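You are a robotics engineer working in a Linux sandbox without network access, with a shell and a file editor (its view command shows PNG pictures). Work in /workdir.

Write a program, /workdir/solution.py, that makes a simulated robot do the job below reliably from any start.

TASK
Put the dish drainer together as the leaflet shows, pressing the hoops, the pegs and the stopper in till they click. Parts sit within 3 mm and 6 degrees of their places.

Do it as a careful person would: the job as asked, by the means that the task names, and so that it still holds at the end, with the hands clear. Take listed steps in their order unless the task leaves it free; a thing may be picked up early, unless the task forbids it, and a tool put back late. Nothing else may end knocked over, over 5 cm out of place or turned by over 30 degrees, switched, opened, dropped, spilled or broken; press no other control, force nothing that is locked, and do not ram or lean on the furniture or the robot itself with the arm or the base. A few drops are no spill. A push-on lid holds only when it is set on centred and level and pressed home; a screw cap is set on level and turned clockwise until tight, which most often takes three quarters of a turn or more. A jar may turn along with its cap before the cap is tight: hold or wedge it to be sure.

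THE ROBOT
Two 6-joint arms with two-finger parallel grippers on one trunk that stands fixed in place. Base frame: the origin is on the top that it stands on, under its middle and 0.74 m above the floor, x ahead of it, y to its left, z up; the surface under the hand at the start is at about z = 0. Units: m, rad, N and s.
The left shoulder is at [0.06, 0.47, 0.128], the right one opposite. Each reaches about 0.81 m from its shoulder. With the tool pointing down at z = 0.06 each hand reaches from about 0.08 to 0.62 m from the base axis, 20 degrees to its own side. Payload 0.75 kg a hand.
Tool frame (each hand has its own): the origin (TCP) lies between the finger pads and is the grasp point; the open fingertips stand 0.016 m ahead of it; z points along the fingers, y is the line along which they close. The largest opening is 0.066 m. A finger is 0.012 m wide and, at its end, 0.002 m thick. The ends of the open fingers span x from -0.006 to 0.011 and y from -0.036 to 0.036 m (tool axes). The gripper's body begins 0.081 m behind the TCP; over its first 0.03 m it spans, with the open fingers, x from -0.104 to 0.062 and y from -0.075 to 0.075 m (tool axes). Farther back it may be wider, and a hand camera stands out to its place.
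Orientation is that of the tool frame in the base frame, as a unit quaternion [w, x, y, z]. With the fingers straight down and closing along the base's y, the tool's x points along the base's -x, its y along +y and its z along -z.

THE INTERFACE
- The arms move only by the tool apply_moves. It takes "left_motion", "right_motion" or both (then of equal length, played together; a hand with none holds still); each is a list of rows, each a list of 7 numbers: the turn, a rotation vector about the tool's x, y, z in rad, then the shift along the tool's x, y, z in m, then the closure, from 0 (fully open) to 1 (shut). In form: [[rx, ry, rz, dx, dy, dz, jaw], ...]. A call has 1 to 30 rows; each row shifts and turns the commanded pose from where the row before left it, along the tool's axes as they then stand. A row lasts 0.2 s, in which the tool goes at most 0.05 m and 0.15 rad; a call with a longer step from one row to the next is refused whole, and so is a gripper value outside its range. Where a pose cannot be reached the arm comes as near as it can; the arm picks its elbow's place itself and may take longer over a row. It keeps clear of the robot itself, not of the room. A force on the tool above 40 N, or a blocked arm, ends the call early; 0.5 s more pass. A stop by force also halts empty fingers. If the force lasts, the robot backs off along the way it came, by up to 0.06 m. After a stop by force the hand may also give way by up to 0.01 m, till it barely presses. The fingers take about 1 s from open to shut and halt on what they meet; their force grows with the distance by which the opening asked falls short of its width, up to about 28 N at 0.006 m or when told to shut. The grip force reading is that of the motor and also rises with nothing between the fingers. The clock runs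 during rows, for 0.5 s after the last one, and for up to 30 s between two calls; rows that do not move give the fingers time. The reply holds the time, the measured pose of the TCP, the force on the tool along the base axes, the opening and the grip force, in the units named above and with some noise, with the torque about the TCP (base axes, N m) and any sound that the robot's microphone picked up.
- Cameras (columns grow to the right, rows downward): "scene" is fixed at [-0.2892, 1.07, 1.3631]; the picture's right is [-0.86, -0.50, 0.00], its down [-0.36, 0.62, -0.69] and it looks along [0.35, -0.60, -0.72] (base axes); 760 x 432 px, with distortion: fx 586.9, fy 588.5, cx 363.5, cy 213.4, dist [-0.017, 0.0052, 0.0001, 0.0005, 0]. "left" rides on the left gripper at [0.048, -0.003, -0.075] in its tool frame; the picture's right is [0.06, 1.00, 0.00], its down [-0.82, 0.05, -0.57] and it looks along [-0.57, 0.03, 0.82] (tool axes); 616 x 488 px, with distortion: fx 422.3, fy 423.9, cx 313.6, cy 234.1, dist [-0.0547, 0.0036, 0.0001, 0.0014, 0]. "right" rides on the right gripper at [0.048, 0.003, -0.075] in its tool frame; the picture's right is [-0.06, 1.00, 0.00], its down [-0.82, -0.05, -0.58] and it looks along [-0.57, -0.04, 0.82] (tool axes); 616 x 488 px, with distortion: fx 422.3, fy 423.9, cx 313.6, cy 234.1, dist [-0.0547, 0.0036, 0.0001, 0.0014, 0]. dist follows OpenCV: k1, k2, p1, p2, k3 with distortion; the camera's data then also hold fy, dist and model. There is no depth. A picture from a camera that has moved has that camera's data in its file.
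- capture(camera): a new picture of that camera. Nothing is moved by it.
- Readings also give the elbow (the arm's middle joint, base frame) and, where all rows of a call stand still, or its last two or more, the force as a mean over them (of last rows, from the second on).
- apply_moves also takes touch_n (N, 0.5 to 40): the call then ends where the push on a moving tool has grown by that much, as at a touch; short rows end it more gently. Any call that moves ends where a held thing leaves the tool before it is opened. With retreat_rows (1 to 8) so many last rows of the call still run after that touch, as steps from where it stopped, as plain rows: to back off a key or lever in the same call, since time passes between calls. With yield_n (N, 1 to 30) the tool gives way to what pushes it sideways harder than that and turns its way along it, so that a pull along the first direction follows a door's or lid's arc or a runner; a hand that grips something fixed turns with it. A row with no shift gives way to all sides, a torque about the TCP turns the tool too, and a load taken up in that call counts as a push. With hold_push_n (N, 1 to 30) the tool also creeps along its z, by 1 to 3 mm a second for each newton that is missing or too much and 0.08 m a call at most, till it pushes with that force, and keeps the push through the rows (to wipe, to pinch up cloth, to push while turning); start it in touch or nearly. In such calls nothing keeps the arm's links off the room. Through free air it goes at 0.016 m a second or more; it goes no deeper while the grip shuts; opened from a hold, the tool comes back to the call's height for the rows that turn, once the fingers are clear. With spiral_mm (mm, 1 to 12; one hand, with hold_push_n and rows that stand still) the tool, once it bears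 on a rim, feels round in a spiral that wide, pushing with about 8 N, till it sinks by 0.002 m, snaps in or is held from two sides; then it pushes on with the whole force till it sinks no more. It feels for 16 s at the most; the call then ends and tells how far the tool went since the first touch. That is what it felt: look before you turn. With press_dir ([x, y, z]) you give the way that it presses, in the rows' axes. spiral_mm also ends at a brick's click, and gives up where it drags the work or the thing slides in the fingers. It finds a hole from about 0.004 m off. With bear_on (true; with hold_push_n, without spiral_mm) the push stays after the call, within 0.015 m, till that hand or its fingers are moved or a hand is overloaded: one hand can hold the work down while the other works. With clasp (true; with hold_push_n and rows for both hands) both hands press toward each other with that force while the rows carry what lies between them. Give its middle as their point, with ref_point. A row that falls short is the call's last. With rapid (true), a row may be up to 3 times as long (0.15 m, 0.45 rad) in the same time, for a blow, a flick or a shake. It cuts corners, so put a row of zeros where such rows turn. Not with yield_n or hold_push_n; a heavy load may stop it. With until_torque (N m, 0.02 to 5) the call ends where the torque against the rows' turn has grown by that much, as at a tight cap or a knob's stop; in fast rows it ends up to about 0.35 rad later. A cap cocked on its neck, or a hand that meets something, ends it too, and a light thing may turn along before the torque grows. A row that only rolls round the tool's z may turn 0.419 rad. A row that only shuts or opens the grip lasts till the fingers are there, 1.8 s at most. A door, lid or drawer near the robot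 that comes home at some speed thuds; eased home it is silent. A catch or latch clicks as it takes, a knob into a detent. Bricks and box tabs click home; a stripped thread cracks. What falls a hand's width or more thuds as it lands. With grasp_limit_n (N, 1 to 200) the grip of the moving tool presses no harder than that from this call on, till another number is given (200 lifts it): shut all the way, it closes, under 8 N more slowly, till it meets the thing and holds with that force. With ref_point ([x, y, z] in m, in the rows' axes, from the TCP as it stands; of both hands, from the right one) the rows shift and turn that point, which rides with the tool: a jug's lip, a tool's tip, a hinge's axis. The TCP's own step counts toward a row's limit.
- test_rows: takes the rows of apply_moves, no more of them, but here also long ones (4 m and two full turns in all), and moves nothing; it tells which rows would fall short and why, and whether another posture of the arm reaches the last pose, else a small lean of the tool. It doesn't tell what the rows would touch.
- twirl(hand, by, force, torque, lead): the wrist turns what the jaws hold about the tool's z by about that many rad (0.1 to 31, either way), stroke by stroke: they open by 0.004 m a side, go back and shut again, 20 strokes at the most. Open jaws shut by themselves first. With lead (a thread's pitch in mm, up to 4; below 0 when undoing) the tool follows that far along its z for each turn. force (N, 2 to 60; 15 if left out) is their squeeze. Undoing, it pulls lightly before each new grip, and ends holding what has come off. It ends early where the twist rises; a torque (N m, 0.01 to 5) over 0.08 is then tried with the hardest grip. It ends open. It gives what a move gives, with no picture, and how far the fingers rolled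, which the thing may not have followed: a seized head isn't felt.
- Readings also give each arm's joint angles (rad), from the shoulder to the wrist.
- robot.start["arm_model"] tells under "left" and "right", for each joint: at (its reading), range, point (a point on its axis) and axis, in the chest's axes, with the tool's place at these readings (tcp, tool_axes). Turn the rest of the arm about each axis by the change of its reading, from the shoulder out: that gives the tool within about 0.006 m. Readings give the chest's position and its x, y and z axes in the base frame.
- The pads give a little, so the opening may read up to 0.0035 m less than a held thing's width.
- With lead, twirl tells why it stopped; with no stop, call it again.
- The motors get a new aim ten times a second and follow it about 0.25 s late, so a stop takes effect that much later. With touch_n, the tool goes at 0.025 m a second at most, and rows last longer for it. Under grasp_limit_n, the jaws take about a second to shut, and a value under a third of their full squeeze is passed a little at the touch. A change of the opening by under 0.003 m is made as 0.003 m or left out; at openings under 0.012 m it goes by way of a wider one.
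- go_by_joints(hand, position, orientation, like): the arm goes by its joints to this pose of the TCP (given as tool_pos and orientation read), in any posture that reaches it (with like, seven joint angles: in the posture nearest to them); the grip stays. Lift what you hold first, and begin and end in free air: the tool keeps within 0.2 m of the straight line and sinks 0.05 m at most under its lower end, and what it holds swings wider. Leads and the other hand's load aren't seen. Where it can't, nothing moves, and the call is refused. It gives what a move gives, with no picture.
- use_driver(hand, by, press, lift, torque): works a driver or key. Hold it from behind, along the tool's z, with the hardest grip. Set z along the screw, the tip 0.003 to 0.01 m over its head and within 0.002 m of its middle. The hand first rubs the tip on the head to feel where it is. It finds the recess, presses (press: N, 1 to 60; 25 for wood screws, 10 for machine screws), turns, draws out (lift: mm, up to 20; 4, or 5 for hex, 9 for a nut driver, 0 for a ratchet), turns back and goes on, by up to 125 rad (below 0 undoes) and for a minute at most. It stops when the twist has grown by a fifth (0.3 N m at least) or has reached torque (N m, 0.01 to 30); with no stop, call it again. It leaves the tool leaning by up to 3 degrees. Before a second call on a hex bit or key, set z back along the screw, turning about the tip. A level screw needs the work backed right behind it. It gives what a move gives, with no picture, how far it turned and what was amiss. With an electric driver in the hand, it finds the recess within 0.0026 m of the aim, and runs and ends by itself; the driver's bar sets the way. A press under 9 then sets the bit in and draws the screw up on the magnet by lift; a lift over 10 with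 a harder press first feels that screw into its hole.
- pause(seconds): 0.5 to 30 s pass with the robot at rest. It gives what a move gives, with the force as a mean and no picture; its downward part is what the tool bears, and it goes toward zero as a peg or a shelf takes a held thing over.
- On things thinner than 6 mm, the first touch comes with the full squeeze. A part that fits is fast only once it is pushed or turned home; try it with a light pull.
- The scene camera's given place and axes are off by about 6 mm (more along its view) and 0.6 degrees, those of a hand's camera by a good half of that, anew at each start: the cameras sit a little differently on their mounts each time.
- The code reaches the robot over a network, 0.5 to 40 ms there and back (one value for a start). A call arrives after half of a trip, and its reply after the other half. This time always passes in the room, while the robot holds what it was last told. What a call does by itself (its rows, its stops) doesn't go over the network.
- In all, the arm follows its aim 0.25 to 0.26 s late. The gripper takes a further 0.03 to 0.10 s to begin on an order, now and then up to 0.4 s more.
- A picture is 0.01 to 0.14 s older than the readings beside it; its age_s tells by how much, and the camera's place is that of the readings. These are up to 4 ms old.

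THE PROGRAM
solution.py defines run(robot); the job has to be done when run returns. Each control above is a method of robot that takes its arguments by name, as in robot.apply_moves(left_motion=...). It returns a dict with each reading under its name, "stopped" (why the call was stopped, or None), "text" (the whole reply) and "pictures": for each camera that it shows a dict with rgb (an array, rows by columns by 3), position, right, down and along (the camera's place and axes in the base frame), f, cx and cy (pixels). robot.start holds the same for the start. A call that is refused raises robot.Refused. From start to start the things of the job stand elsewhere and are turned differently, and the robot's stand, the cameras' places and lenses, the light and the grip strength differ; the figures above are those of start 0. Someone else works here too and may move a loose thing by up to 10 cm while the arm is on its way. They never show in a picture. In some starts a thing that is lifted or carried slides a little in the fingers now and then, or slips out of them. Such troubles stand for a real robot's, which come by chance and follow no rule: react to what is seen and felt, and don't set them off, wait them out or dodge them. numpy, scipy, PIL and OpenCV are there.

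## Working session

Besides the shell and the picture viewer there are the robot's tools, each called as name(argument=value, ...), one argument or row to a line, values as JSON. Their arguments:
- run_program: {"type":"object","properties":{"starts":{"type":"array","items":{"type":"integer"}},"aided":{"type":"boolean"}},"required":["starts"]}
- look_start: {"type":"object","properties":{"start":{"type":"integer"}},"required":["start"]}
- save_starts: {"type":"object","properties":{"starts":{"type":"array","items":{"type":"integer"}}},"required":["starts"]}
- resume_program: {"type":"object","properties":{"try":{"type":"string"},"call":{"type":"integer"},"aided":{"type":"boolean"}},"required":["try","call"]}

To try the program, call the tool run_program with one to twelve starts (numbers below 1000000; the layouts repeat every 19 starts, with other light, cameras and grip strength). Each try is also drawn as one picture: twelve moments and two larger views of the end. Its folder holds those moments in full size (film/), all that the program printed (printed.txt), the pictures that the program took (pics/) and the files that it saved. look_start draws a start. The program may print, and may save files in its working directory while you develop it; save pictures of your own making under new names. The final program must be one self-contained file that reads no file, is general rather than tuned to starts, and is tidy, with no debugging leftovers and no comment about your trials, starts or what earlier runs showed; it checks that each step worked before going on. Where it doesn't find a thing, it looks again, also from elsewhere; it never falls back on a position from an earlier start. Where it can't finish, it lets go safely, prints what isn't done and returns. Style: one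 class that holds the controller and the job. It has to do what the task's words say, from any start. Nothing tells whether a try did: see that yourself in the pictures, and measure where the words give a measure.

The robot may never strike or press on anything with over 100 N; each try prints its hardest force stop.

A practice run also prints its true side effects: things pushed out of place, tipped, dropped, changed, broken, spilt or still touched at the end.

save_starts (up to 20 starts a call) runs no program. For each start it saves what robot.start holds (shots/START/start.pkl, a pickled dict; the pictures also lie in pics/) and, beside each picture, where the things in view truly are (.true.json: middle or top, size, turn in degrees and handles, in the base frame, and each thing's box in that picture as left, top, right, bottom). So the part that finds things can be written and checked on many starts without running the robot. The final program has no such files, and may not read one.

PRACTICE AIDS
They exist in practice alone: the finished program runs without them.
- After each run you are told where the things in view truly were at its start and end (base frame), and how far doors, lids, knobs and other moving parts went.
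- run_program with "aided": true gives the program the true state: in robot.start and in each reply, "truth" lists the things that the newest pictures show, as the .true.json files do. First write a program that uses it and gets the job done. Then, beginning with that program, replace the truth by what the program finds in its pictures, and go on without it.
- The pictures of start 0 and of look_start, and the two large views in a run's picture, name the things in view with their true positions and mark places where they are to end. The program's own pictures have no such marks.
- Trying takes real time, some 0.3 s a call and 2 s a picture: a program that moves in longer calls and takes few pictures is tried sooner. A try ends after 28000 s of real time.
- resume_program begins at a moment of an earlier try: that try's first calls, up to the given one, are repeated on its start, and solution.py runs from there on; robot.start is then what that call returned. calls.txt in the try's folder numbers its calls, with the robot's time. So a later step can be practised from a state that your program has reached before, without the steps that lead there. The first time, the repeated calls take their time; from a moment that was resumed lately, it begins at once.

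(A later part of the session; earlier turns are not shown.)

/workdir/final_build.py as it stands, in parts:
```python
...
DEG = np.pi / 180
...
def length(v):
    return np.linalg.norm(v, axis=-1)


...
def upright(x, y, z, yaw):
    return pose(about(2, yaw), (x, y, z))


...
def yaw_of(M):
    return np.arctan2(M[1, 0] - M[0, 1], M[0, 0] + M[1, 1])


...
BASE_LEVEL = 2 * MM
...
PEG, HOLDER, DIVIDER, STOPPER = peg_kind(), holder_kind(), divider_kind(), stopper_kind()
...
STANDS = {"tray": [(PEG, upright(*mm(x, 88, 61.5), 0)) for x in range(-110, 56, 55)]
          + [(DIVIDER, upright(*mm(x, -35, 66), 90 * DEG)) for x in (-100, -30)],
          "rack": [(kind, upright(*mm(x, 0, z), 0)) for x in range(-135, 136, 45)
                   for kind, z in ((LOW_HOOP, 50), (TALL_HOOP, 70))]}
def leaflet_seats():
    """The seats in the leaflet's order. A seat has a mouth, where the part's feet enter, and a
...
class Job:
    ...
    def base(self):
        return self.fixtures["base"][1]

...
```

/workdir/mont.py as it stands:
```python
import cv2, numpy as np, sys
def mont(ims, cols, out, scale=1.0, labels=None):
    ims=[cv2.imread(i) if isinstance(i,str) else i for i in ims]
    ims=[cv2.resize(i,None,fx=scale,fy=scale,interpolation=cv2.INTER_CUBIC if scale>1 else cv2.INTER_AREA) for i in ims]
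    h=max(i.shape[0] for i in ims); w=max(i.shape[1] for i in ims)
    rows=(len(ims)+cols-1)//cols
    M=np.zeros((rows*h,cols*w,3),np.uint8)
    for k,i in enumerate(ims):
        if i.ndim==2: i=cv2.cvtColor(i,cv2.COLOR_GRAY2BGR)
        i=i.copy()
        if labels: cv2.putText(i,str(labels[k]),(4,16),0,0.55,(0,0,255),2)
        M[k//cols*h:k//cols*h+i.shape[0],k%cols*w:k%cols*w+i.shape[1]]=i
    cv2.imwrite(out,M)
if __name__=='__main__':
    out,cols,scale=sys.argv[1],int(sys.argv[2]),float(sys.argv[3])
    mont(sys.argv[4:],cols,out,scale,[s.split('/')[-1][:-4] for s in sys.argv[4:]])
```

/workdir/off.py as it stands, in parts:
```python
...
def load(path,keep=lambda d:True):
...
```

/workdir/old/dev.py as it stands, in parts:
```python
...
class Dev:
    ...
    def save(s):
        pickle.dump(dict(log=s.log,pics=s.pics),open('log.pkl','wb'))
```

run_program(
  starts=[40,41,42,43,44,45,46,47,48,49],
)

```text
start 40: the program ran to its end; ended at 1528 s after 744 calls; force stops 0; side effects: none; picture: runs/015_start40/film.png
truly, at the start (base frame, m): drainer base middle [0.282, 0.068, 0.018], turned 12.0 degrees; cutlery holder middle [0.491, -0.369, 0.054], turned -132.0 degrees; cutlery divider middle [0.293, -0.31, 0.066], turned -90.0 degrees; cutlery holder middle [0.332, -0.408, 0.053], turned -85.0 degrees; cutlery divider middle [0.223, -0.31, 0.066], turned -90.0 degrees; tall plate hoop middle [0.455, 0.369, 0.07], turned -4.0 degrees; tall plate hoop middle [0.411, 0.372, 0.07], turned -4.0 degrees; tall plate hoop middle [0.366, 0.376, 0.07], turned -4.0 degrees; low plate hoop middle [0.321, 0.379, 0.05], turned -4.0 degrees; low plate hoop middle [0.276, 0.382, 0.05], turned -4.0 degrees; low plate hoop middle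 [0.231, 0.386, 0.05], turned -4.0 degrees; low plate hoop middle [0.186, 0.389, 0.05], turned -4.0 degrees; glass peg middle [0.213, -0.187, 0.062], turned -90.0 degrees; glass peg middle [0.268, -0.187, 0.062], turned -90.0 degrees; glass peg middle [0.323, -0.187, 0.062], turned -90.0 degrees; glass peg middle [0.378, -0.187, 0.062], turned -90.0 degrees
truly, at the end (base frame, m): drainer base middle [0.282, 0.068, 0.018], turned 12.0 degrees; cutlery holder middle [0.411, 0.107, 0.054], turned 11.0 degrees; cutlery divider middle [0.411, 0.107, 0.067], turned 10.0 degrees; cutlery holder middle [0.43, 0.02, 0.054], turned -168.0 degrees; cutlery divider middle [0.43, 0.02, 0.067], turned 12.0 degrees; tall plate hoop middle [0.214, 0.003, 0.081], turned -168.0 degrees; tall plate hoop middle [0.18, -0.005, 0.081], turned -168.0 degrees; tall plate hoop middle [0.146, -0.012, 0.081], turned 12.0 degrees; low plate hoop middle [0.351, 0.031, 0.061], turned 12.0 degrees; low plate hoop middle [0.248, 0.01, 0.061], turned 12.0 degrees; low plate hoop middle [0.283, 0.017, 0.061], turned 12.0 degrees; low plate hoop middle [0.317, 0.024, 0.061], turned -168.0 degrees; glass peg middle [0.187, 0.135, 0.073], turned 20.0 degrees; glass peg middle [0.252, 0.148, 0.073], turned 20.0 degrees; glass peg middle [0.316, 0.162, 0.073], turned 20.0 degrees; glass peg middle [0.123, 0.121, 0.073], turned 3.0 degrees
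The drainer is put together.

start 41: the program ran to its end; ended at 1512 s after 738 calls; force stops 0; side effects: none; picture: runs/015_start41/film.png
truly, at the start (base frame, m): drainer base middle [0.34, 0.019, 0.018], turned -86.0 degrees; cutlery holder middle [0.272, -0.462, 0.053], turned -174.0 degrees; cutlery divider middle [0.293, -0.36, 0.066], turned -90.0 degrees; cutlery holder middle [0.377, -0.459, 0.054], turned -12.0 degrees; cutlery divider middle [0.223, -0.36, 0.066], turned -90.0 degrees; tall plate hoop middle [0.464, 0.351, 0.07], turned 6.0 degrees; tall plate hoop middle [0.42, 0.347, 0.07], turned 6.0 degrees; tall plate hoop middle [0.375, 0.342, 0.07], turned 6.0 degrees; low plate hoop middle [0.33, 0.337, 0.05], turned 6.0 degrees; low plate hoop middle [0.285, 0.333, 0.05], turned 6.0 degrees; low plate hoop middle [0.241, 0.328, 0.05], turned 6.0 degrees; low plate hoop middle [0.196, 0.323, 0.05], turned 6.0 degrees; glass peg middle [0.213, -0.237, 0.062], turned -90.0 degrees; glass peg middle [0.268, -0.237, 0.062], turned -90.0 degrees; glass peg middle [0.323, -0.237, 0.062], turned -90.0 degrees; glass peg middle [0.378, -0.237, 0.062], turned -90.0 degrees
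truly, at the end (base frame, m): drainer base middle [0.34, 0.019, 0.018], turned -86.0 degrees; cutlery holder middle [0.272, -0.12, 0.054], turned 94.0 degrees; cutlery divider middle [0.36, -0.114, 0.067], turned 94.0 degrees; cutlery holder middle [0.361, -0.114, 0.054], turned -86.0 degrees; cutlery divider middle [0.272, -0.12, 0.067], turned -86.0 degrees; tall plate hoop middle [0.284, 0.096, 0.081], turned -86.0 degrees; tall plate hoop middle [0.282, 0.131, 0.081], turned 94.0 degrees; tall plate hoop middle [0.28, 0.165, 0.081], turned -86.0 degrees; low plate hoop middle [0.294, -0.044, 0.061], turned -86.0 degrees; low plate hoop middle [0.287, 0.061, 0.061], turned 94.0 degrees; low plate hoop middle [0.289, 0.026, 0.061], turned 94.0 degrees; low plate hoop middle [0.291, -0.009, 0.061], turned -86.0 degrees; glass peg middle [0.415, 0.17, 0.073], turned -136.0 degrees; glass peg middle [0.423, 0.038, 0.073], turned 2.0 degrees; glass peg middle [0.428, -0.028, 0.073], turned -73.0 degrees; glass peg middle [0.419, 0.104, 0.073], turned -179.0 degrees
The drainer is put together.

start 42: the program ran to its end; ended at 1693 s after 836 calls; force stops 0; side effects: none; picture: runs/015_start42/film.png
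truly, at the start (base frame, m): drainer base middle [0.373, 0.055, 0.018], turned -93.0 degrees; cutlery holder middle [0.486, -0.242, 0.057], turned 80.0 degrees; cutlery divider middle [0.345, -0.314, 0.066], turned -87.0 degrees; cutlery holder middle [0.374, -0.385, 0.057], turned 75.0 degrees; cutlery divider middle [0.275, -0.317, 0.066], turned -87.0 degrees; tall plate hoop middle [0.515, 0.383, 0.07], turned -5.0 degrees; tall plate hoop middle [0.471, 0.387, 0.07], turned -5.0 degrees; tall plate hoop middle [0.426, 0.391, 0.07], turned -5.0 degrees; low plate hoop middle [0.381, 0.395, 0.05], turned -5.0 degrees; low plate hoop middle [0.336, 0.399, 0.05], turned -5.0 degrees; low plate hoop middle [0.291, 0.403, 0.05], turned -5.0 degrees; low plate hoop middle [0.246, 0.407, 0.05], turned -5.0 degrees; glass peg middle [0.259, -0.195, 0.062], turned -87.0 degrees; glass peg middle [0.314, -0.192, 0.062], turned -87.0 degrees; glass peg middle [0.368, -0.19, 0.062], turned -87.0 degrees; glass peg middle [0.423, -0.187, 0.062], turned -87.0 degrees
truly, at the end (base frame, m): drainer base middle [0.373, 0.055, 0.018], turned -93.0 degrees; cutlery holder middle [0.379, -0.08, 0.054], turned -93.0 degrees; cutlery divider middle [0.379, -0.08, 0.067], turned 87.0 degrees; cutlery holder middle [0.289, -0.075, 0.054], turned -93.0 degrees; cutlery divider middle [0.289, -0.076, 0.067], turned -93.0 degrees; tall plate hoop middle [0.327, 0.138, 0.081], turned -93.0 degrees; tall plate hoop middle [0.329, 0.172, 0.081], turned -93.0 degrees; tall plate hoop middle [0.331, 0.207, 0.081], turned 87.0 degrees; low plate hoop middle [0.32, -0.002, 0.061], turned -93.0 degrees; low plate hoop middle [0.326, 0.103, 0.061], turned 87.0 degrees; low plate hoop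 middle [0.324, 0.068, 0.061], turned 87.0 degrees; low plate hoop middle [0.322, 0.033, 0.061], turned -93.0 degrees; glass peg middle [0.466, 0.196, 0.073], turned -103.0 degrees; glass peg middle [0.462, 0.13, 0.073], turned -3.0 degrees; glass peg middle [0.459, 0.064, 0.073], turned 16.0 degrees; glass peg middle [0.456, -0.002, 0.073], turned -8.0 degrees
Setback: the left arm was stopped: stopped in row 7 (left hand): the held thing left the tool; the commanded pose is now the measured one.
Setback: the low hoop has shifted in the fingers.
Setback: the low hoop has shifted in the fingers.
The drainer is put together.

start 43: the program ran to its end; ended at 1639 s after 811 calls; force stops 0; side effects: none; picture: runs/015_start43/film.png
truly, at the start (base frame, m): drainer base middle [0.378, 0.081, 0.018], turned -91.0 degrees; cutlery holder middle [0.513, -0.224, 0.057], turned 133.0 degrees; cutlery divider middle [0.343, -0.31, 0.066], turned -90.0 degrees; cutlery holder middle [0.306, -0.408, 0.054], turned 104.0 degrees; cutlery divider middle [0.273, -0.31, 0.066], turned -90.0 degrees; tall plate hoop middle [0.503, 0.396, 0.07], turned -4.0 degrees; tall plate hoop middle [0.458, 0.399, 0.07], turned -4.0 degrees; tall plate hoop middle [0.413, 0.402, 0.07], turned -4.0 degrees; low plate hoop middle [0.368, 0.406, 0.05], turned -4.0 degrees; low plate hoop middle [0.323, 0.409, 0.05], turned -4.0 degrees; low plate hoop middle [0.278, 0.412, 0.05], turned -4.0 degrees; low plate hoop middle [0.233, 0.415, 0.05], turned -4.0 degrees; glass peg middle [0.263, -0.187, 0.062], turned -90.0 degrees; glass peg middle [0.318, -0.187, 0.062], turned -90.0 degrees; glass peg middle [0.373, -0.187, 0.062], turned -90.0 degrees; glass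 peg middle [0.428, -0.187, 0.062], turned -90.0 degrees
truly, at the end (base frame, m): drainer base middle [0.378, 0.081, 0.018], turned -91.0 degrees; cutlery holder middle [0.387, -0.053, 0.054], turned -91.0 degrees; cutlery divider middle [0.387, -0.053, 0.067], turned 89.0 degrees; cutlery holder middle [0.296, -0.053, 0.054], turned -91.0 degrees; cutlery divider middle [0.296, -0.053, 0.067], turned -92.0 degrees; tall plate hoop middle [0.329, 0.162, 0.081], turned -91.0 degrees; tall plate hoop middle [0.33, 0.197, 0.081], turned 89.0 degrees; tall plate hoop middle [0.331, 0.232, 0.081], turned -91.0 degrees; low plate hoop middle [0.326, 0.022, 0.061], turned 89.0 degrees; low plate hoop middle [0.329, 0.127, 0.061], turned 89.0 degrees; low plate hoop middle [0.328, 0.092, 0.061], turned -92.0 degrees; low plate hoop middle [0.327, 0.057, 0.061], turned -91.0 degrees; glass peg middle [0.466, 0.224, 0.073], turned -3.0 degrees; glass peg middle [0.464, 0.158, 0.073], turned -2.0 degrees; glass peg middle [0.463, 0.092, 0.073], turned -2.0 degrees; glass peg middle [0.461, 0.026, 0.073], turned -5.0 degrees
The drainer is put together.

start 44: the program ran to its end; ended at 1964 s after 999 calls; force stops 0; side effects: none; picture: runs/015_start44/film.png
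truly, at the start (base frame, m): drainer base middle [0.255, 0.069, 0.018], turned 83.0 degrees; cutlery holder middle [0.453, -0.297, 0.057], turned 112.0 degrees; cutlery divider middle [0.3, -0.353, 0.066], turned -81.0 degrees; cutlery holder middle [0.358, -0.327, 0.057], turned 110.0 degrees; cutlery divider middle [0.231, -0.364, 0.066], turned -81.0 degrees; tall plate hoop middle [0.466, 0.402, 0.07], turned 5.0 degrees; tall plate hoop middle [0.421, 0.398, 0.07], turned 5.0 degrees; tall plate hoop middle [0.376, 0.393, 0.07], turned 5.0 degrees; low plate hoop middle [0.332, 0.389, 0.05], turned 5.0 degrees; low plate hoop middle [0.287, 0.385, 0.05], turned 5.0 degrees; low plate hoop middle [0.242, 0.381, 0.05], turned 5.0 degrees; low plate hoop middle [0.197, 0.376, 0.05], turned 5.0 degrees; glass peg middle [0.203, -0.244, 0.062], turned -81.0 degrees; glass peg middle [0.311, -0.227, 0.062], turned -81.0 degrees; glass peg middle [0.366, -0.219, 0.062], turned -81.0 degrees; drain stopper middle [0.438, -0.176, 0.016], turned 122.0 degrees
truly, at the end (base frame, m): drainer base middle [0.255, 0.068, 0.018], turned 83.0 degrees; cutlery holder middle [0.348, 0.192, 0.054], turned 83.0 degrees; cutlery divider middle [0.258, 0.203, 0.067], turned -96.0 degrees; cutlery holder middle [0.258, 0.203, 0.054], turned 84.0 degrees; cutlery divider middle [0.348, 0.191, 0.067], turned 83.0 degrees; tall plate hoop middle [0.287, -0.087, 0.081], turned 83.0 degrees; tall plate hoop middle [0.291, -0.052, 0.081], turned 83.0 degrees; tall plate hoop middle [0.295, -0.018, 0.081], turned 83.0 degrees; low plate hoop middle [0.311, 0.121, 0.061], turned 83.0 degrees; low plate hoop middle [0.299, 0.017, 0.061], turned -97.0 degrees; low plate hoop middle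 [0.303, 0.052, 0.061], turned 83.0 degrees; low plate hoop middle [0.307, 0.087, 0.061], turned -97.0 degrees; glass peg middle [0.176, 0.13, 0.073], turned -171.0 degrees; glass peg middle [0.169, 0.064, 0.073], turned -168.0 degrees; glass peg middle [0.153, -0.067, 0.073], turned 113.0 degrees; glass peg middle [0.161, -0.001, 0.073], turned 33.0 degrees
Setback: the low hoop has shifted in the fingers.
Setback: the divider is not where it was.
The drainer is put together.

start 45: the program ran to its end; ended at 1646 s after 798 calls; force stops 0; side effects: none; picture: runs/015_start45/film.png
truly, at the start (base frame, m): drainer base middle [0.295, 0.059, 0.018], turned -25.0 degrees; cutlery holder middle [0.507, -0.285, 0.057], turned -65.0 degrees; cutlery divider middle [0.339, -0.325, 0.066], turned -89.0 degrees; cutlery holder middle [0.407, -0.358, 0.057], turned -100.0 degrees; cutlery divider middle [0.269, -0.326, 0.066], turned -89.0 degrees; tall plate hoop middle [0.497, 0.391, 0.07], turned -1.0 degrees; tall plate hoop middle [0.452, 0.391, 0.07], turned -1.0 degrees; tall plate hoop middle [0.407, 0.392, 0.07], turned -1.0 degrees; low plate hoop middle [0.362, 0.392, 0.05], turned -1.0 degrees; low plate hoop middle [0.317, 0.393, 0.05], turned -1.0 degrees; low plate hoop middle [0.272, 0.393, 0.05], turned -1.0 degrees; low plate hoop middle [0.227, 0.394, 0.05], turned -1.0 degrees; glass peg middle [0.257, -0.203, 0.062], turned -89.0 degrees; glass peg middle [0.312, -0.202, 0.062], turned -89.0 degrees; glass peg middle [0.367, -0.202, 0.062], turned -89.0 degrees; glass peg middle [0.422, -0.201, 0.062], turned -89.0 degrees
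truly, at the end (base frame, m): drainer base middle [0.295, 0.058, 0.018], turned -25.0 degrees; cutlery holder middle [0.422, 0.013, 0.054], turned -26.0 degrees; cutlery divider middle [0.385, -0.068, 0.067], turned -25.0 degrees; cutlery holder middle [0.385, -0.068, 0.054], turned -25.0 degrees; cutlery divider middle [0.422, 0.013, 0.067], turned 154.0 degrees; tall plate hoop middle [0.201, 0.046, 0.081], turned -25.0 degrees; tall plate hoop middle [0.169, 0.061, 0.081], turned 155.0 degrees; tall plate hoop middle [0.138, 0.076, 0.081], turned 155.0 degrees; low plate hoop middle [0.328, -0.012, 0.061], turned -25.0 degrees; low plate hoop middle [0.233, 0.032, 0.061], turned -25.0 degrees; low plate hoop middle [0.265, 0.017, 0.061], turned 155.0 degrees; low plate hoop middle [0.296, 0.002, 0.061], turned 155.0 degrees; glass peg middle [0.199, 0.196, 0.073], turned 20.0 degrees; glass peg middle [0.259, 0.169, 0.073], turned 42.0 degrees; glass peg middle [0.319, 0.141, 0.073], turned 23.0 degrees; glass peg middle [0.378, 0.113, 0.073], turned 1.0 degrees
Setback: the tall hoop has shifted in the fingers.
Setback: the tall hoop has shifted in the fingers.
The drainer is put together.

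start 46: the program ran to its end; ended at 1599 s after 784 calls; force stops 0; side effects: none; picture: runs/015_start46/film.png
truly, at the start (base frame, m): drainer base middle [0.381, 0.073, 0.018], turned -86.0 degrees; cutlery holder middle [0.5, -0.258, 0.057], turned 62.0 degrees; cutlery divider middle [0.333, -0.316, 0.066], turned -93.0 degrees; cutlery holder middle [0.49, -0.374, 0.057], turned -108.0 degrees; cutlery divider middle [0.263, -0.312, 0.066], turned -93.0 degrees; tall plate hoop middle [0.503, 0.371, 0.07], turned -7.0 degrees; tall plate hoop middle [0.459, 0.376, 0.07], turned -7.0 degrees; tall plate hoop middle [0.414, 0.381, 0.07], turned -7.0 degrees; low plate hoop middle [0.369, 0.386, 0.05], turned -7.0 degrees; low plate hoop middle [0.325, 0.392, 0.05], turned -7.0 degrees; low plate hoop middle [0.28, 0.397, 0.05], turned -7.0 degrees; low plate hoop middle [0.235, 0.402, 0.05], turned -7.0 degrees; glass peg middle [0.26, -0.189, 0.062], turned -93.0 degrees; glass peg middle [0.315, -0.192, 0.062], turned -93.0 degrees; glass peg middle [0.37, -0.195, 0.062], turned -93.0 degrees; glass peg middle [0.425, -0.198, 0.062], turned -93.0 degrees
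truly, at the end (base frame, m): drainer base middle [0.381, 0.073, 0.018], turned -86.0 degrees; cutlery holder middle [0.313, -0.066, 0.054], turned -86.0 degrees; cutlery divider middle [0.403, -0.059, 0.067], turned -86.0 degrees; cutlery holder middle [0.403, -0.06, 0.054], turned -86.0 degrees; cutlery divider middle [0.313, -0.066, 0.067], turned 94.0 degrees; tall plate hoop middle [0.326, 0.149, 0.081], turned -86.0 degrees; tall plate hoop middle [0.323, 0.184, 0.081], turned -86.0 degrees; tall plate hoop middle [0.321, 0.219, 0.081], turned -86.0 degrees; low plate hoop middle [0.335, 0.009, 0.061], turned -86.0 degrees; low plate hoop middle [0.328, 0.114, 0.061], turned 94.0 degrees; low plate hoop middle [0.33, 0.079, 0.061], turned 94.0 degrees; low plate hoop middle [0.333, 0.044, 0.061], turned 94.0 degrees; glass peg middle [0.456, 0.223, 0.073], turned 23.0 degrees; glass peg middle [0.461, 0.157, 0.073], turned -18.0 degrees; glass peg middle [0.465, 0.091, 0.073], turned 2.0 degrees; glass peg middle [0.469, 0.025, 0.073], turned -22.0 degrees
Setback: the holder has shifted in the fingers.
The drainer is put together.

start 47: the program ran to its end; ended at 1603 s after 791 calls; force stops 0; side effects: none; picture: runs/015_start47/film.png
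truly, at the start (base frame, m): drainer base middle [0.382, 0.052, 0.018], turned -91.0 degrees; cutlery holder middle [0.537, -0.276, 0.053], turned 4.0 degrees; cutlery divider middle [0.339, -0.339, 0.066], turned -87.0 degrees; cutlery holder middle [0.4, -0.378, 0.057], turned 21.0 degrees; cutlery divider middle [0.269, -0.342, 0.066], turned -87.0 degrees; tall plate hoop middle [0.504, 0.376, 0.07], turned -6.0 degrees; tall plate hoop middle [0.459, 0.38, 0.07], turned -6.0 degrees; tall plate hoop middle [0.414, 0.385, 0.07], turned -6.0 degrees; low plate hoop middle [0.369, 0.389, 0.05], turned -6.0 degrees; low plate hoop middle [0.324, 0.394, 0.05], turned -6.0 degrees; low plate hoop middle [0.28, 0.398, 0.05], turned -6.0 degrees; low plate hoop middle [0.235, 0.403, 0.05], turned -6.0 degrees; glass peg middle [0.253, -0.22, 0.062], turned -87.0 degrees; glass peg middle [0.308, -0.217, 0.062], turned -87.0 degrees; glass peg middle [0.363, -0.214, 0.062], turned -87.0 degrees; glass peg middle [0.418, -0.212, 0.062], turned -87.0 degrees
truly, at the end (base frame, m): drainer base middle [0.381, 0.052, 0.018], turned -92.0 degrees; cutlery holder middle [0.3, -0.08, 0.054], turned -92.0 degrees; cutlery divider middle [0.39, -0.082, 0.067], turned 88.0 degrees; cutlery holder middle [0.39, -0.083, 0.054], turned 88.0 degrees; cutlery divider middle [0.3, -0.08, 0.067], turned -92.0 degrees; tall plate hoop middle [0.334, 0.133, 0.081], turned -91.0 degrees; tall plate hoop middle [0.335, 0.168, 0.081], turned 89.0 degrees; tall plate hoop middle [0.336, 0.203, 0.081], turned -91.0 degrees; low plate hoop middle [0.33, -0.007, 0.061], turned 88.0 degrees; low plate hoop middle [0.333, 0.098, 0.061], turned 88.0 degrees; low plate hoop middle [0.332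, 0.063, 0.061], turned -92.0 degrees; low plate hoop middle [0.331, 0.028, 0.061], turned -92.0 degrees; glass peg middle [0.47, 0.194, 0.073], turned 18.0 degrees; glass peg middle [0.468, 0.128, 0.073], turned -3.0 degrees; glass peg middle [0.467, 0.062, 0.073], turned -6.0 degrees; glass peg middle [0.465, -0.004, 0.073], turned -5.0 degrees
Setback: the peg is not where it was.
The drainer is put together.

start 48: the program ran to its end; ended at 1713 s after 842 calls; force stops 0; side effects: none; picture: runs/015_start48/film.png
truly, at the start (base frame, m): drainer base middle [0.357, 0.052, 0.018], turned 84.0 degrees; cutlery holder middle [0.286, -0.405, 0.054], turned 68.0 degrees; cutlery divider middle [0.343, -0.31, 0.066], turned -90.0 degrees; cutlery holder middle [0.537, -0.306, 0.055], turned -116.0 degrees; cutlery divider middle [0.273, -0.31, 0.066], turned -90.0 degrees; tall plate hoop middle [0.509, 0.401, 0.07], turned 3.0 degrees; tall plate hoop middle [0.464, 0.399, 0.07], turned 3.0 degrees; tall plate hoop middle [0.419, 0.396, 0.07], turned 3.0 degrees; low plate hoop middle [0.374, 0.393, 0.05], turned 3.0 degrees; low plate hoop middle [0.329, 0.391, 0.05], turned 3.0 degrees; low plate hoop middle [0.285, 0.388, 0.05], turned 3.0 degrees; low plate hoop middle [0.24, 0.385, 0.05], turned 3.0 degrees; glass peg middle [0.263, -0.187, 0.062], turned -90.0 degrees; glass peg middle [0.318, -0.187, 0.062], turned -90.0 degrees; glass peg middle [0.373, -0.187, 0.062], turned -90.0 degrees; glass peg middle [0.428, -0.187, 0.062], turned -90.0 degrees
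truly, at the end (base frame, m): drainer base middle [0.357, 0.052, 0.018], turned 84.0 degrees; cutlery holder middle [0.45, 0.178, 0.054], turned 84.0 degrees; cutlery divider middle [0.36, 0.188, 0.067], turned -96.0 degrees; cutlery holder middle [0.36, 0.188, 0.054], turned -96.0 degrees; cutlery divider middle [0.45, 0.178, 0.067], turned 84.0 degrees; tall plate hoop middle [0.398, -0.033, 0.081], turned 84.0 degrees; tall plate hoop middle [0.39, -0.102, 0.081], turned 84.0 degrees; tall plate hoop middle [0.394, -0.068, 0.081], turned 84.0 degrees; low plate hoop middle [0.413, 0.106, 0.061], turned -96.0 degrees; low plate hoop middle [0.402, 0.002, 0.061], turned -96.0 degrees; low plate hoop middle [0.406, 0.037, 0.061], turned -96.0 degrees; low plate hoop middle [0.409, 0.071, 0.061], turned -96.0 degrees; glass peg middle [0.256, -0.082, 0.073], turned 94.0 degrees; glass peg middle [0.264, -0.017, 0.073], turned 94.0 degrees; glass peg middle [0.271, 0.049, 0.073], turned -63.0 degrees; glass peg middle [0.278, 0.114, 0.073], turned -127.0 degrees
The drainer is put together.

start 49: the program ran to its end; ended at 1813 s after 890 calls; force stops 0; side effects: none; picture: runs/015_start49/film.png
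truly, at the start (base frame, m): drainer base middle [0.382, 0.07, 0.018], turned -95.0 degrees; cutlery holder middle [0.429, -0.26, 0.057], turned -122.0 degrees; cutlery divider middle [0.343, -0.31, 0.066], turned -90.0 degrees; cutlery holder middle [0.508, -0.409, 0.054], turned 22.0 degrees; cutlery divider middle [0.273, -0.31, 0.066], turned -90.0 degrees; tall plate hoop middle [0.512, 0.375, 0.07], turned -1.0 degrees; tall plate hoop middle [0.467, 0.376, 0.07], turned -1.0 degrees; tall plate hoop middle [0.422, 0.377, 0.07], turned -1.0 degrees; low plate hoop middle [0.377, 0.378, 0.05], turned -1.0 degrees; low plate hoop middle [0.332, 0.379, 0.05], turned -1.0 degrees; low plate hoop middle [0.287, 0.38, 0.05], turned -1.0 degrees; low plate hoop middle [0.242, 0.38, 0.05], turned -1.0 degrees; glass peg middle [0.263, -0.187, 0.062], turned -90.0 degrees; glass peg middle [0.318, -0.187, 0.062], turned -90.0 degrees; glass peg middle [0.373, -0.187, 0.062], turned -90.0 degrees; glass peg middle [0.428, -0.187, 0.062], turned -90.0 degrees
truly, at the end (base frame, m): drainer base middle [0.382, 0.07, 0.018], turned -95.0 degrees; cutlery holder middle [0.382, -0.065, 0.054], turned 85.0 degrees; cutlery divider middle [0.382, -0.065, 0.067], turned 85.0 degrees; cutlery holder middle [0.293, -0.057, 0.054], turned 85.0 degrees; cutlery divider middle [0.293, -0.057, 0.067], turned -95.0 degrees; tall plate hoop middle [0.34, 0.154, 0.081], turned 84.0 degrees; tall plate hoop middle [0.343, 0.189, 0.081], turned -95.0 degrees; tall plate hoop middle [0.347, 0.224, 0.081], turned -95.0 degrees; low plate hoop middle [0.327, 0.015, 0.061], turned 85.0 degrees; low plate hoop middle [0.337, 0.12, 0.061], turned 85.0 degrees; low plate hoop middle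 [0.334, 0.085, 0.061], turned -95.0 degrees; low plate hoop middle [0.33, 0.05, 0.061], turned -95.0 degrees; glass peg middle [0.481, 0.206, 0.073], turned 9.0 degrees; glass peg middle [0.474, 0.141, 0.073], turned -8.0 degrees; glass peg middle [0.468, 0.075, 0.073], turned 13.0 degrees; glass peg middle [0.462, 0.009, 0.073], turned -126.0 degrees
Setback: the left arm was stopped: stopped in row 6 (left hand): the held thing left the tool; the commanded pose is now the measured one.
Setback: the holder is not where it was.
Setback: the holder has shifted in the fingers.
The drainer is put together.
```

```bash
cd /workdir && ls runs/015_start40 runs/015_start40/film && ls runs/015_start40/pics | tail -8 && head -5 runs/015_start40/calls.txt && grep -c -i -E "snap|click" runs/015_start4*/calls.txt; cat runs/015_start49/printed.txt; grep -n "SEATS\|def seats\|Record(kind" solution.py | head
```

```text
runs/015_start40:
calls.txt
film
film.png
pics
printed.txt
solution.py

runs/015_start40/film:
00_0s.png
01_53s.png
02_88s.png
03_137s.png
04_257s.png
05_357s.png
06_506s.png
07_627s.png
08_870s.png
09_1192s.png
10_1329s.png
11_1528s.png
788_left.json
788_left.png
790_left.json
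790_left.png
792_left.json
792_left.png
794_left.json
794_left.png
1 0.8 s go_by_joints
2 1.5 s go_by_joints
3 4.9 s apply_moves
4 5.6 s go_by_joints
5 8.4 s apply_moves
runs/015_start40/calls.txt:0
runs/015_start41/calls.txt:0
runs/015_start42/calls.txt:0
runs/015_start43/calls.txt:0
runs/015_start44/calls.txt:0
runs/015_start45/calls.txt:0
runs/015_start46/calls.txt:0
runs/015_start47/calls.txt:0
runs/015_start48/calls.txt:0
runs/015_start49/calls.txt:0
Setback: the left arm was stopped: stopped in row 6 (left hand): the held thing left the tool; the commanded pose is now the measured one.
Setback: the holder is not where it was.
Setback: the holder has shifted in the fingers.
The drainer is put together.
763:        return Record(kind=kind, depth=depth * MM, play=play * MM, clicks=clicks, host=host,
1596:        part = Record(kind=kind, pose=M, seat=None, in_hand=None, width=0.0, setting=0.0,
```

View /workdir/runs/015_start49/film.png

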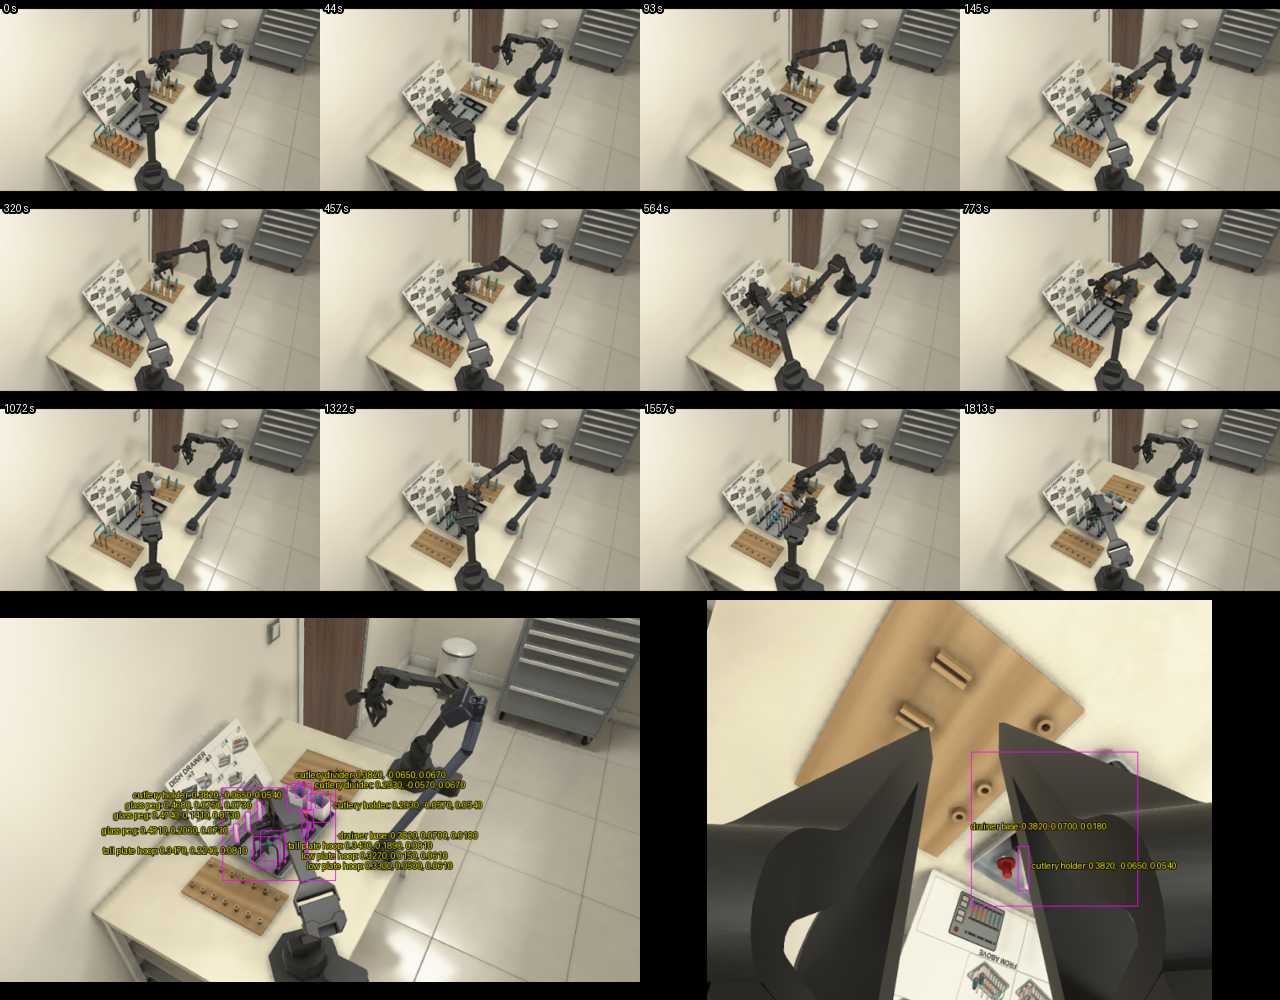

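```bash
cd /workdir && sed -n 755,790p solution.py && cat t25.py | head -60; cat runs/015_start40/pics/794_left.json | head -30; sed -n '/def attempt/,$p' solution.py
```

```text
          "rack": [(kind, upright(*mm(x, 0, z), 0)) for x in range(-135, 136, 45)
                   for kind, z in ((LOW_HOOP, 50), (TALL_HOOP, 70))]}


def leaflet_seats():
    """The seats in the leaflet's order. A seat has a mouth, where the part's feet enter, and a
    depth by which they sink; a divider's seat lies in the frame of the holder that takes it."""
    def seat(kind, mouth, depth, play, clicks=True, host=None):
        return Record(kind=kind, depth=depth * MM, play=play * MM, clicks=clicks, host=host,
                      place=shift(mouth - EZ * (kind.feet[0, 2] + depth * MM)),
                      part=None, home=False, done=False, blocked=False, presses_left=0, setbacks=0)

    holders = [seat(HOLDER, floor + mm(0, 0, 31), 31, 0.8, False) for floor in POCKETS]
    return ([seat(STOPPER, DRAIN, 10, 0.6)] + [seat(PEG, top, 14, 0.6) for top in PEG_SOCKETS]
            + [seat(LOW_HOOP, top, 14, 0.8) for top in HOOP_SOCKETS[3:]]
            + [seat(TALL_HOOP, top, 14, 0.8) for top in HOOP_SOCKETS[:3]] + holders
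            + [seat(DIVIDER, mm(0, 0, 47.5), 92, 0.45, False, holder) for holder in holders])


def fingertip_poses():
    """Poses of the shut hand that press down on the origin with the tips of its fingers."""
    leans = [(np.eye(3), (2.5, 0, 16))]
    for tilt, side in itertools.product((15, 30, 45), (1, -1)):
        leans += [(about(0, side * tilt * DEG), (2.5, side * 2, 16)),
                  (about(1, side * tilt * DEG), (2.5 - side * 5, 0, 16))]
    return np.concatenate([pose(about(2, np.arange(0, 360, 20) * DEG) @ DOWN @ R) @ shift(-mm(*tip))
                           for R, tip in leans])


FINGERTIPS = fingertip_poses()


def release_opening(part):
    return np.array([min(part.width + JAW_ROOM, OPEN)])


from off import *
ims=[]
for run in sys.argv[1:]:
    L=pickle.load(open(f'runs/{run}/log.pkl','rb')); base=L['base']; seat=leaflet_seats()[0]; M=base@seat.place
    n=len(L['views']); 
    last=[d for d in L['views'] if sum(length(p[1][:3,3]-M[:3,3])<.004 for p in d['parts'] if p[0]=='stopper') and not any(h and h[0]=='stopper' for h in d['held'])]
    def sc(d):
        e=inv(d['anchored'])@M; p=e[:3,3]
        return (abs(p[0]/p[2])<.6 and -.5<p[1]/p[2]<.1 and p[2]>0)*(1/length(p))*(1+ .5*(1-abs(e[2,2])))*(1+d['n']/3000)
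    ns=[d['n'] for d in sorted(last,key=sc)[-14:]]
    V=load(f'runs/{run}',lambda d:d['n'] in ns)['V']
    best=[]
    for v in V:
        v.cam=v.anchored
        around=gather([(BASE,base)]+[({k.name:k for k in KINDS}[nm].form,P) for nm,P in v.parts if nm!='stopper'])
        f=fit([v],STOPPER.form,M,stiffness(1.5*MM,2*DEG),around); best.append((f.hits,v,f,around))
    _,v,f,around=max(best,key=lambda b:b[0]); u=project(v,M[:3,3])
    print(run,v.n,f.hits,round(f.share,2),gap(f.pose,M)*UNITS)
    im=draw(v,[(STOPPER.form,M)],2.5,around,(u[0]-55,u[1]-55,110,110),False); cv2.putText(im,run[4:],(3,15),0,.5,(255,255,255),1); ims.append(im)
mont(ims,5,'v/stop.png',1)
{"position": [0.094, 0.1915, 0.2998], "right": [0.8464, 0.2537, 0.4681], "down": [0.074, -0.9267, 0.3683], "along": [0.5272, -0.2772, -0.8033], "f": 422.3, "cx": 313.6, "cy": 234.1, "fy": 423.9, "dist": [-0.0547, 0.0036, 0.0001, 0.0014, 0], "model": "radial", "age_s": 0.124}    def attempt(self, work, tries=3):
        """Does a piece of work, again after a setback or a search that came up empty, and tells
        whether it got done."""
        for _ in range(tries):
            try:
                self.recover()
                work()
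                return True
            except (Setback, ValueError) as setback:
                print(f"Setback: {setback}.")
                self.setbacks += 1
                if getattr(setback, "place", None) is not None:
                    self.unsure = setback.place
        return False

    def next_seat(self):
        """The first seat in the leaflet's order that can be worked on, or that takes the part
        which is in hand."""
        held = [arm.held.kind for arm in self.arms if arm.held]
        return min((seat for seat in self.seats if not seat.done and not seat.blocked
                    and seat.setbacks < 12 and (not seat.host or seat.host.done)),
                   key=lambda seat: bool(seat.part) or seat.kind not in held, default=None)

    def work_on(self):
        """Fills the next seat; one that is out of reach waits till another has been filled."""
        seat, self.pressed = self.next_seat(), None
        if not seat:
            return
        try:
            self.fill(seat)
        except DeadEnd as dead_end:
            print(f"Left for later: {dead_end}.")
            seat.blocked = True
        except Setback:
            seat.setbacks += 1
            raise
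        else:
            self.unblock()

    def unblock(self):
        for seat in self.seats:
            seat.blocked = False

    def assemble(self):
        """Works through the seats, and tells whether it is safe to go on."""
        self.not_found.clear()
        self.unblock()
        while self.knocks < MOST_KNOCKS and self.setbacks < MOST_SETBACKS:
            if not self.next_seat():
                return True
            self.attempt(self.work_on, tries=1)
        return False

    def leave(self):
        """Lays down what is still held and takes the hands clear."""
        for arm in self.arms:
            if arm.held:
                self.put_down(arm)
        for arm in self.arms:
            self.park(arm)

    def run(self):
        """Does the job, looks the drainer over, mends what is amiss and reports."""
        if self.attempt(lambda: self.survey(self.calibrate())) and self.assemble():
            self.attempt(lambda: self.take_stock(self.base[:3, 3]))
            self.assemble()
        self.attempt(self.leave)
        undone = [seat.kind.name for seat in self.seats if not seat.done]
        print("Not in place: " + ", ".join(undone) if undone else "The drainer is put together.")


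def run(robot):
    Job(robot).run()
```

```bash
cd /workdir && cat > /tmp/ends.txt <<'E'
40|0.282 0.068 12|H 0.411 0.107 0.054 11;D 0.411 0.107 0.067 10;H 0.43 0.02 0.054 -168;D 0.43 0.02 0.067 12;T 0.214 0.003 0.081 -168;T 0.18 -0.005 0.081 -168;T 0.146 -0.012 0.081 12;L 0.351 0.031 0.061 12;L 0.248 0.01 0.061 12;L 0.283 0.017 0.061 12;L 0.317 0.024 0.061 -168;P 0.187 0.135 0.073 0;P 0.252 0.148 0.073 0;P 0.316 0.162 0.073 0;P 0.123 0.121 0.073 0
41|0.34 0.019 -86|H 0.272 -0.12 0.054 94;D 0.36 -0.114 0.067 94;H 0.361 -0.114 0.054 -86;D 0.272 -0.12 0.067 -86;T 0.284 0.096 0.081 -86;T 0.282 0.131 0.081 94;T 0.28 0.165 0.081 -86;L 0.294 -0.044 0.061 -86;L 0.287 0.061 0.061 94;L 0.289 0.026 0.061 94;L 0.291 -0.009 0.061 -86;P 0.415 0.17 0.073 0;P 0.423 0.038 0.073 0;P 0.428 -0.028 0.073 0;P 0.419 0.104 0.073 0
42|0.373 0.055 -93|H 0.379 -0.08 0.054 -93;D 0.379 -0.08 0.067 87;H 0.289 -0.075 0.054 -93;D 0.289 -0.076 0.067 -93;T 0.327 0.138 0.081 -93;T 0.329 0.172 0.081 -93;T 0.331 0.207 0.081 87;L 0.32 -0.002 0.061 -93;L 0.326 0.103 0.061 87;L 0.324 0.068 0.061 87;L 0.322 0.033 0.061 -93;P 0.466 0.196 0.073 0;P 0.462 0.13 0.073 0;P 0.459 0.064 0.073 0;P 0.456 -0.002 0.073 0
43|0.378 0.081 -91|H 0.387 -0.053 0.054 -91;D 0.387 -0.053 0.067 89;H 0.296 -0.053 0.054 -91;D 0.296 -0.053 0.067 -92;T 0.329 0.162 0.081 -91;T 0.33 0.197 0.081 89;T 0.331 0.232 0.081 -91;L 0.326 0.022 0.061 89;L 0.329 0.127 0.061 89;L 0.328 0.092 0.061 -92;L 0.327 0.057 0.061 -91;P 0.466 0.224 0.073 0;P 0.464 0.158 0.073 0;P 0.463 0.092 0.073 0;P 0.461 0.026 0.073 0
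44|0.255 0.068 83|H 0.348 0.192 0.054 83;D 0.258 0.203 0.067 -96;H 0.258 0.203 0.054 84;D 0.348 0.191 0.067 83;T 0.287 -0.087 0.081 83;T 0.291 -0.052 0.081 83;T 0.295 -0.018 0.081 83;L 0.311 0.121 0.061 83;L 0.299 0.017 0.061 -97;L 0.303 0.052 0.061 83;L 0.307 0.087 0.061 -97;P 0.176 0.13 0.073 0;P 0.169 0.064 0.073 0;P 0.153 -0.067 0.073 0;P 0.161 -0.001 0.073 0
45|0.295 0.058 -25|H 0.422 0.013 0.054 -26;D 0.385 -0.068 0.067 -25;H 0.385 -0.068 0.054 -25;D 0.422 0.013 0.067 154;T 0.201 0.046 0.081 -25;T 0.169 0.061 0.081 155;T 0.138 0.076 0.081 155;L 0.328 -0.012 0.061 -25;L 0.233 0.032 0.061 -25;L 0.265 0.017 0.061 155;L 0.296 0.002 0.061 155;P 0.199 0.196 0.073 0;P 0.259 0.169 0.073 0;P 0.319 0.141 0.073 0;P 0.378 0.113 0.073 0
46|0.381 0.073 -86|H 0.313 -0.066 0.054 -86;D 0.403 -0.059 0.067 -86;H 0.403 -0.06 0.054 -86;D 0.313 -0.066 0.067 94;T 0.326 0.149 0.081 -86;T 0.323 0.184 0.081 -86;T 0.321 0.219 0.081 -86;L 0.335 0.009 0.061 -86;L 0.328 0.114 0.061 94;L 0.33 0.079 0.061 94;L 0.333 0.044 0.061 94;P 0.456 0.223 0.073 0;P 0.461 0.157 0.073 0;P 0.465 0.091 0.073 0;P 0.469 0.025 0.073 0
47|0.381 0.052 -92|H 0.3 -0.08 0.054 -92;D 0.39 -0.082 0.067 88;H 0.39 -0.083 0.054 88;D 0.3 -0.08 0.067 -92;T 0.334 0.133 0.081 -91;T 0.335 0.168 0.081 89;T 0.336 0.203 0.081 -91;L 0.33 -0.007 0.061 88;L 0.333 0.098 0.061 88;L 0.332 0.063 0.061 -92;L 0.331 0.028 0.061 -92;P 0.47 0.194 0.073 0;P 0.468 0.128 0.073 0;P 0.467 0.062 0.073 0;P 0.465 -0.004 0.073 0
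48|0.357 0.052 84|H 0.45 0.178 0.054 84;D 0.36 0.188 0.067 -96;H 0.36 0.188 0.054 -96;D 0.45 0.178 0.067 84;T 0.398 -0.033 0.081 84;T 0.39 -0.102 0.081 84;T 0.394 -0.068 0.081 84;L 0.413 0.106 0.061 -96;L 0.402 0.002 0.061 -96;L 0.406 0.037 0.061 -96;L 0.409 0.071 0.061 -96;P 0.256 -0.082 0.073 0;P 0.264 -0.017 0.073 0;P 0.271 0.049 0.073 0;P 0.278 0.114 0.073 0
49|0.382 0.07 -95|H 0.382 -0.065 0.054 85;D 0.382 -0.065 0.067 85;H 0.293 -0.057 0.054 85;D 0.293 -0.057 0.067 -95;T 0.34 0.154 0.081 84;T 0.343 0.189 0.081 -95;T 0.347 0.224 0.081 -95;L 0.327 0.015 0.061 85;L 0.337 0.12 0.061 85;L 0.334 0.085 0.061 -95;L 0.33 0.05 0.061 -95;P 0.481 0.206 0.073 0;P 0.474 0.141 0.073 0;P 0.468 0.075 0.073 0;P 0.462 0.009 0.073 0
E
cat > t50.py <<'E'
import sys
from final_build import *
K={'H':HOLDER,'D':DIVIDER,'T':TALL_HOOP,'L':LOW_HOOP,'P':PEG}
for line in open(sys.argv[1]):
    s,b,ps=line.strip().split('|'); x,y,a=map(float,b.split()); base=upright(x,y,BASE_LEVEL,a*DEG)
    seats=leaflet_seats(); used=set(); d=[];ang=[];dz=[]
    for p in ps.split(';'):
        k,*v=p.split(); v=list(map(float,v))
        c=[(length((base@(t.host.place if t.host else np.eye(4))@t.place)[:3,3]-v[:3]),i) for i,t in enumerate(seats) if t.kind is K[k]]
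        e,i=min(c); used.add(i); d.append(e); t=seats[i]; M=base@(t.host.place if t.host else np.eye(4))@t.place
        dz.append(v[2]-M[2,3])
        if k!='P': ang.append(abs((v[3]-yaw_of(M)/DEG+90)%180-90))
    print(s,len(used),'seats; worst mm %.1f; worst dz %.1f; worst deg %.0f'%(max(d)*1e3,max(np.abs(dz))*1e3,max(ang)))
E
python3 t50.py /tmp/ends.txt
cat > t51.py <<'E'
import sys,glob,json
from final_build import *
from mont import mont
from PIL import Image
ims=[]
for line in open(sys.argv[1]):
    s,b,ps=line.strip().split('|'); x,y,a=map(float,b.split()); base=upright(x,y,BASE_LEVEL,a*DEG)
    P=(base@leaflet_seats()[0].place)[:3,3]
    fs=sorted(glob.glob(f'runs/{sys.argv[2]}_start{s}/pics/*.json'),key=lambda f:int(f.split('/')[-1].split('_')[0]))
    best=[]
    for n,f in enumerate(fs[len(fs)//2:]):
        if 'scene' in f: continue
        j=json.load(open(f)); R=np.array([j['right'],j['down'],j['along']]); p=R@(P-j['position'])
        if p[2]<=0: continue
        u=np.array([j['cx']+j['f']*p[0]/p[2],j['cy']+j['f']*p[1]/p[2]])
        if not(30<u[0]<586 and 30<u[1]<458): continue
        im=np.array(Image.open(f[:-4]+'png').convert('RGB')); c=im.astype(int)
        red=((c[...,0]>2.3*c[...,1])&(c[...,0]>2.0*c[...,2])&(c[...,0]>60)&(c[...,1]<1.45*c[...,2]+4)).astype(np.uint8)
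        m=np.zeros_like(red); cv2.circle(m,tuple(int(v) for v in u),55,1,-1); red*=m
        if red.sum()<40: continue
        ys,xs=np.nonzero(red); best.append((red.sum(),n,f,im,(xs.mean(),ys.mean())))
    for pick in (max(best,key=lambda b:b[0]),max((b for b in best if b[0]>250),key=lambda b:b[1])):
        _,n,f,im,u=pick
        crop=cv2.resize(cv2.getRectSubPix(im,(110,110),u),None,fx=2.3,fy=2.3,interpolation=cv2.INTER_CUBIC)
        cv2.putText(crop,f'{s} {f.split("/")[-1][:-5]}/{fs[-1].split("/")[-1].split("_")[0]}',(3,15),0,.5,(255,255,0),1); ims.append(crop)
rows=[np.hstack(ims[i:i+4]) for i in range(0,len(ims),4)]
Image.fromarray(np.vstack(rows)).save('v/stop15.png')
E
python3 t51.py /tmp/ends.txt 015
```

```text
40 15 seats; worst mm 2.0; worst dz 1.3; worst deg 2
41 15 seats; worst mm 2.5; worst dz 1.3; worst deg 0
42 15 seats; worst mm 1.9; worst dz 1.3; worst deg 0
43 15 seats; worst mm 3.3; worst dz 1.3; worst deg 1
44 15 seats; worst mm 1.7; worst dz 1.3; worst deg 1
45 15 seats; worst mm 1.9; worst dz 1.3; worst deg 1
46 15 seats; worst mm 1.5; worst dz 1.3; worst deg 0
47 15 seats; worst mm 1.9; worst dz 1.3; worst deg 1
48 15 seats; worst mm 2.9; worst dz 1.3; worst deg 0
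49 15 seats; worst mm 2.2; worst dz 1.3; worst deg 1
```

```bash
cd /workdir && cat > t52.py <<'E'
import sys
from final_build import *
K={'H':HOLDER,'D':DIVIDER,'T':TALL_HOOP,'L':LOW_HOOP,'P':PEG}
print('BASE_LEVEL',BASE_LEVEL)
print('stands',{k.name:round(M[2,3],4) for n in STANDS for k,M in STANDS[n]})
for line in open(sys.argv[1]):
    s,b,ps=line.strip().split('|'); x,y,a=map(float,b.split()); seats=leaflet_seats(); res=[]
    for da in np.linspace(-.5,.5,21):
        base=upright(x,y,BASE_LEVEL,(a+da)*DEG); E=[];dz={}
        for p in ps.split(';'):
            k,*v=p.split(); v=np.array(list(map(float,v)))
            e=min((v[:3]-(base@(t.host.place if t.host else np.eye(4))@t.place)[:3,3] for t in seats if t.kind is K[k]),key=length)
            E.append(e); dz[k]=round(float(e[2])*1e3,1)
        E=np.array(E); res.append((np.sum(E[:,:2]**2),da,length(E[:,:2]).max(),length(E).max(),dz))
    _,da,xy,tot,dz=min(res,key=lambda r:r[0]); print(s,'turn %+.2f  worst xy %.1f  total %.1f'%(da,xy*1e3,tot*1e3),dz)
E
python3 t52.py /tmp/ends.txt
```

```text
BASE_LEVEL 0.002
stands {'peg': np.float64(0.0615), 'divider': np.float64(0.066), 'low hoop': np.float64(0.05), 'tall hoop': np.float64(0.07)}
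40 turn -0.15  worst xy 1.7  total 1.8 {'H': -0.5, 'D': 0.0, 'T': 1.3, 'L': 1.3, 'P': 0.8}
41 turn -0.20  worst xy 2.0  total 2.0 {'H': -0.5, 'D': 0.0, 'T': 1.3, 'L': 1.3, 'P': 0.8}
42 turn +0.10  worst xy 1.8  total 1.8 {'H': -0.5, 'D': 0.0, 'T': 1.3, 'L': 1.3, 'P': 0.8}
43 turn -0.35  worst xy 3.1  total 3.1 {'H': -0.5, 'D': 0.0, 'T': 1.3, 'L': 1.3, 'P': 0.8}
44 turn +0.25  worst xy 1.1  total 1.6 {'H': -0.5, 'D': 0.0, 'T': 1.3, 'L': 1.3, 'P': 0.8}
45 turn +0.20  worst xy 1.4  total 1.5 {'H': -0.5, 'D': 0.0, 'T': 1.3, 'L': 1.3, 'P': 0.8}
46 turn -0.10  worst xy 1.0  total 1.5 {'H': -0.5, 'D': 0.0, 'T': 1.3, 'L': 1.3, 'P': 0.8}
47 turn +0.35  worst xy 1.4  total 1.6 {'H': -0.5, 'D': 0.0, 'T': 1.3, 'L': 1.3, 'P': 0.8}
48 turn -0.45  worst xy 2.6  total 2.6 {'H': -0.5, 'D': 0.0, 'T': 1.3, 'L': 1.3, 'P': 0.8}
49 turn -0.40  worst xy 1.6  total 1.7 {'H': -0.5, 'D': 0.0, 'T': 1.3, 'L': 1.3, 'P': 0.8}
```

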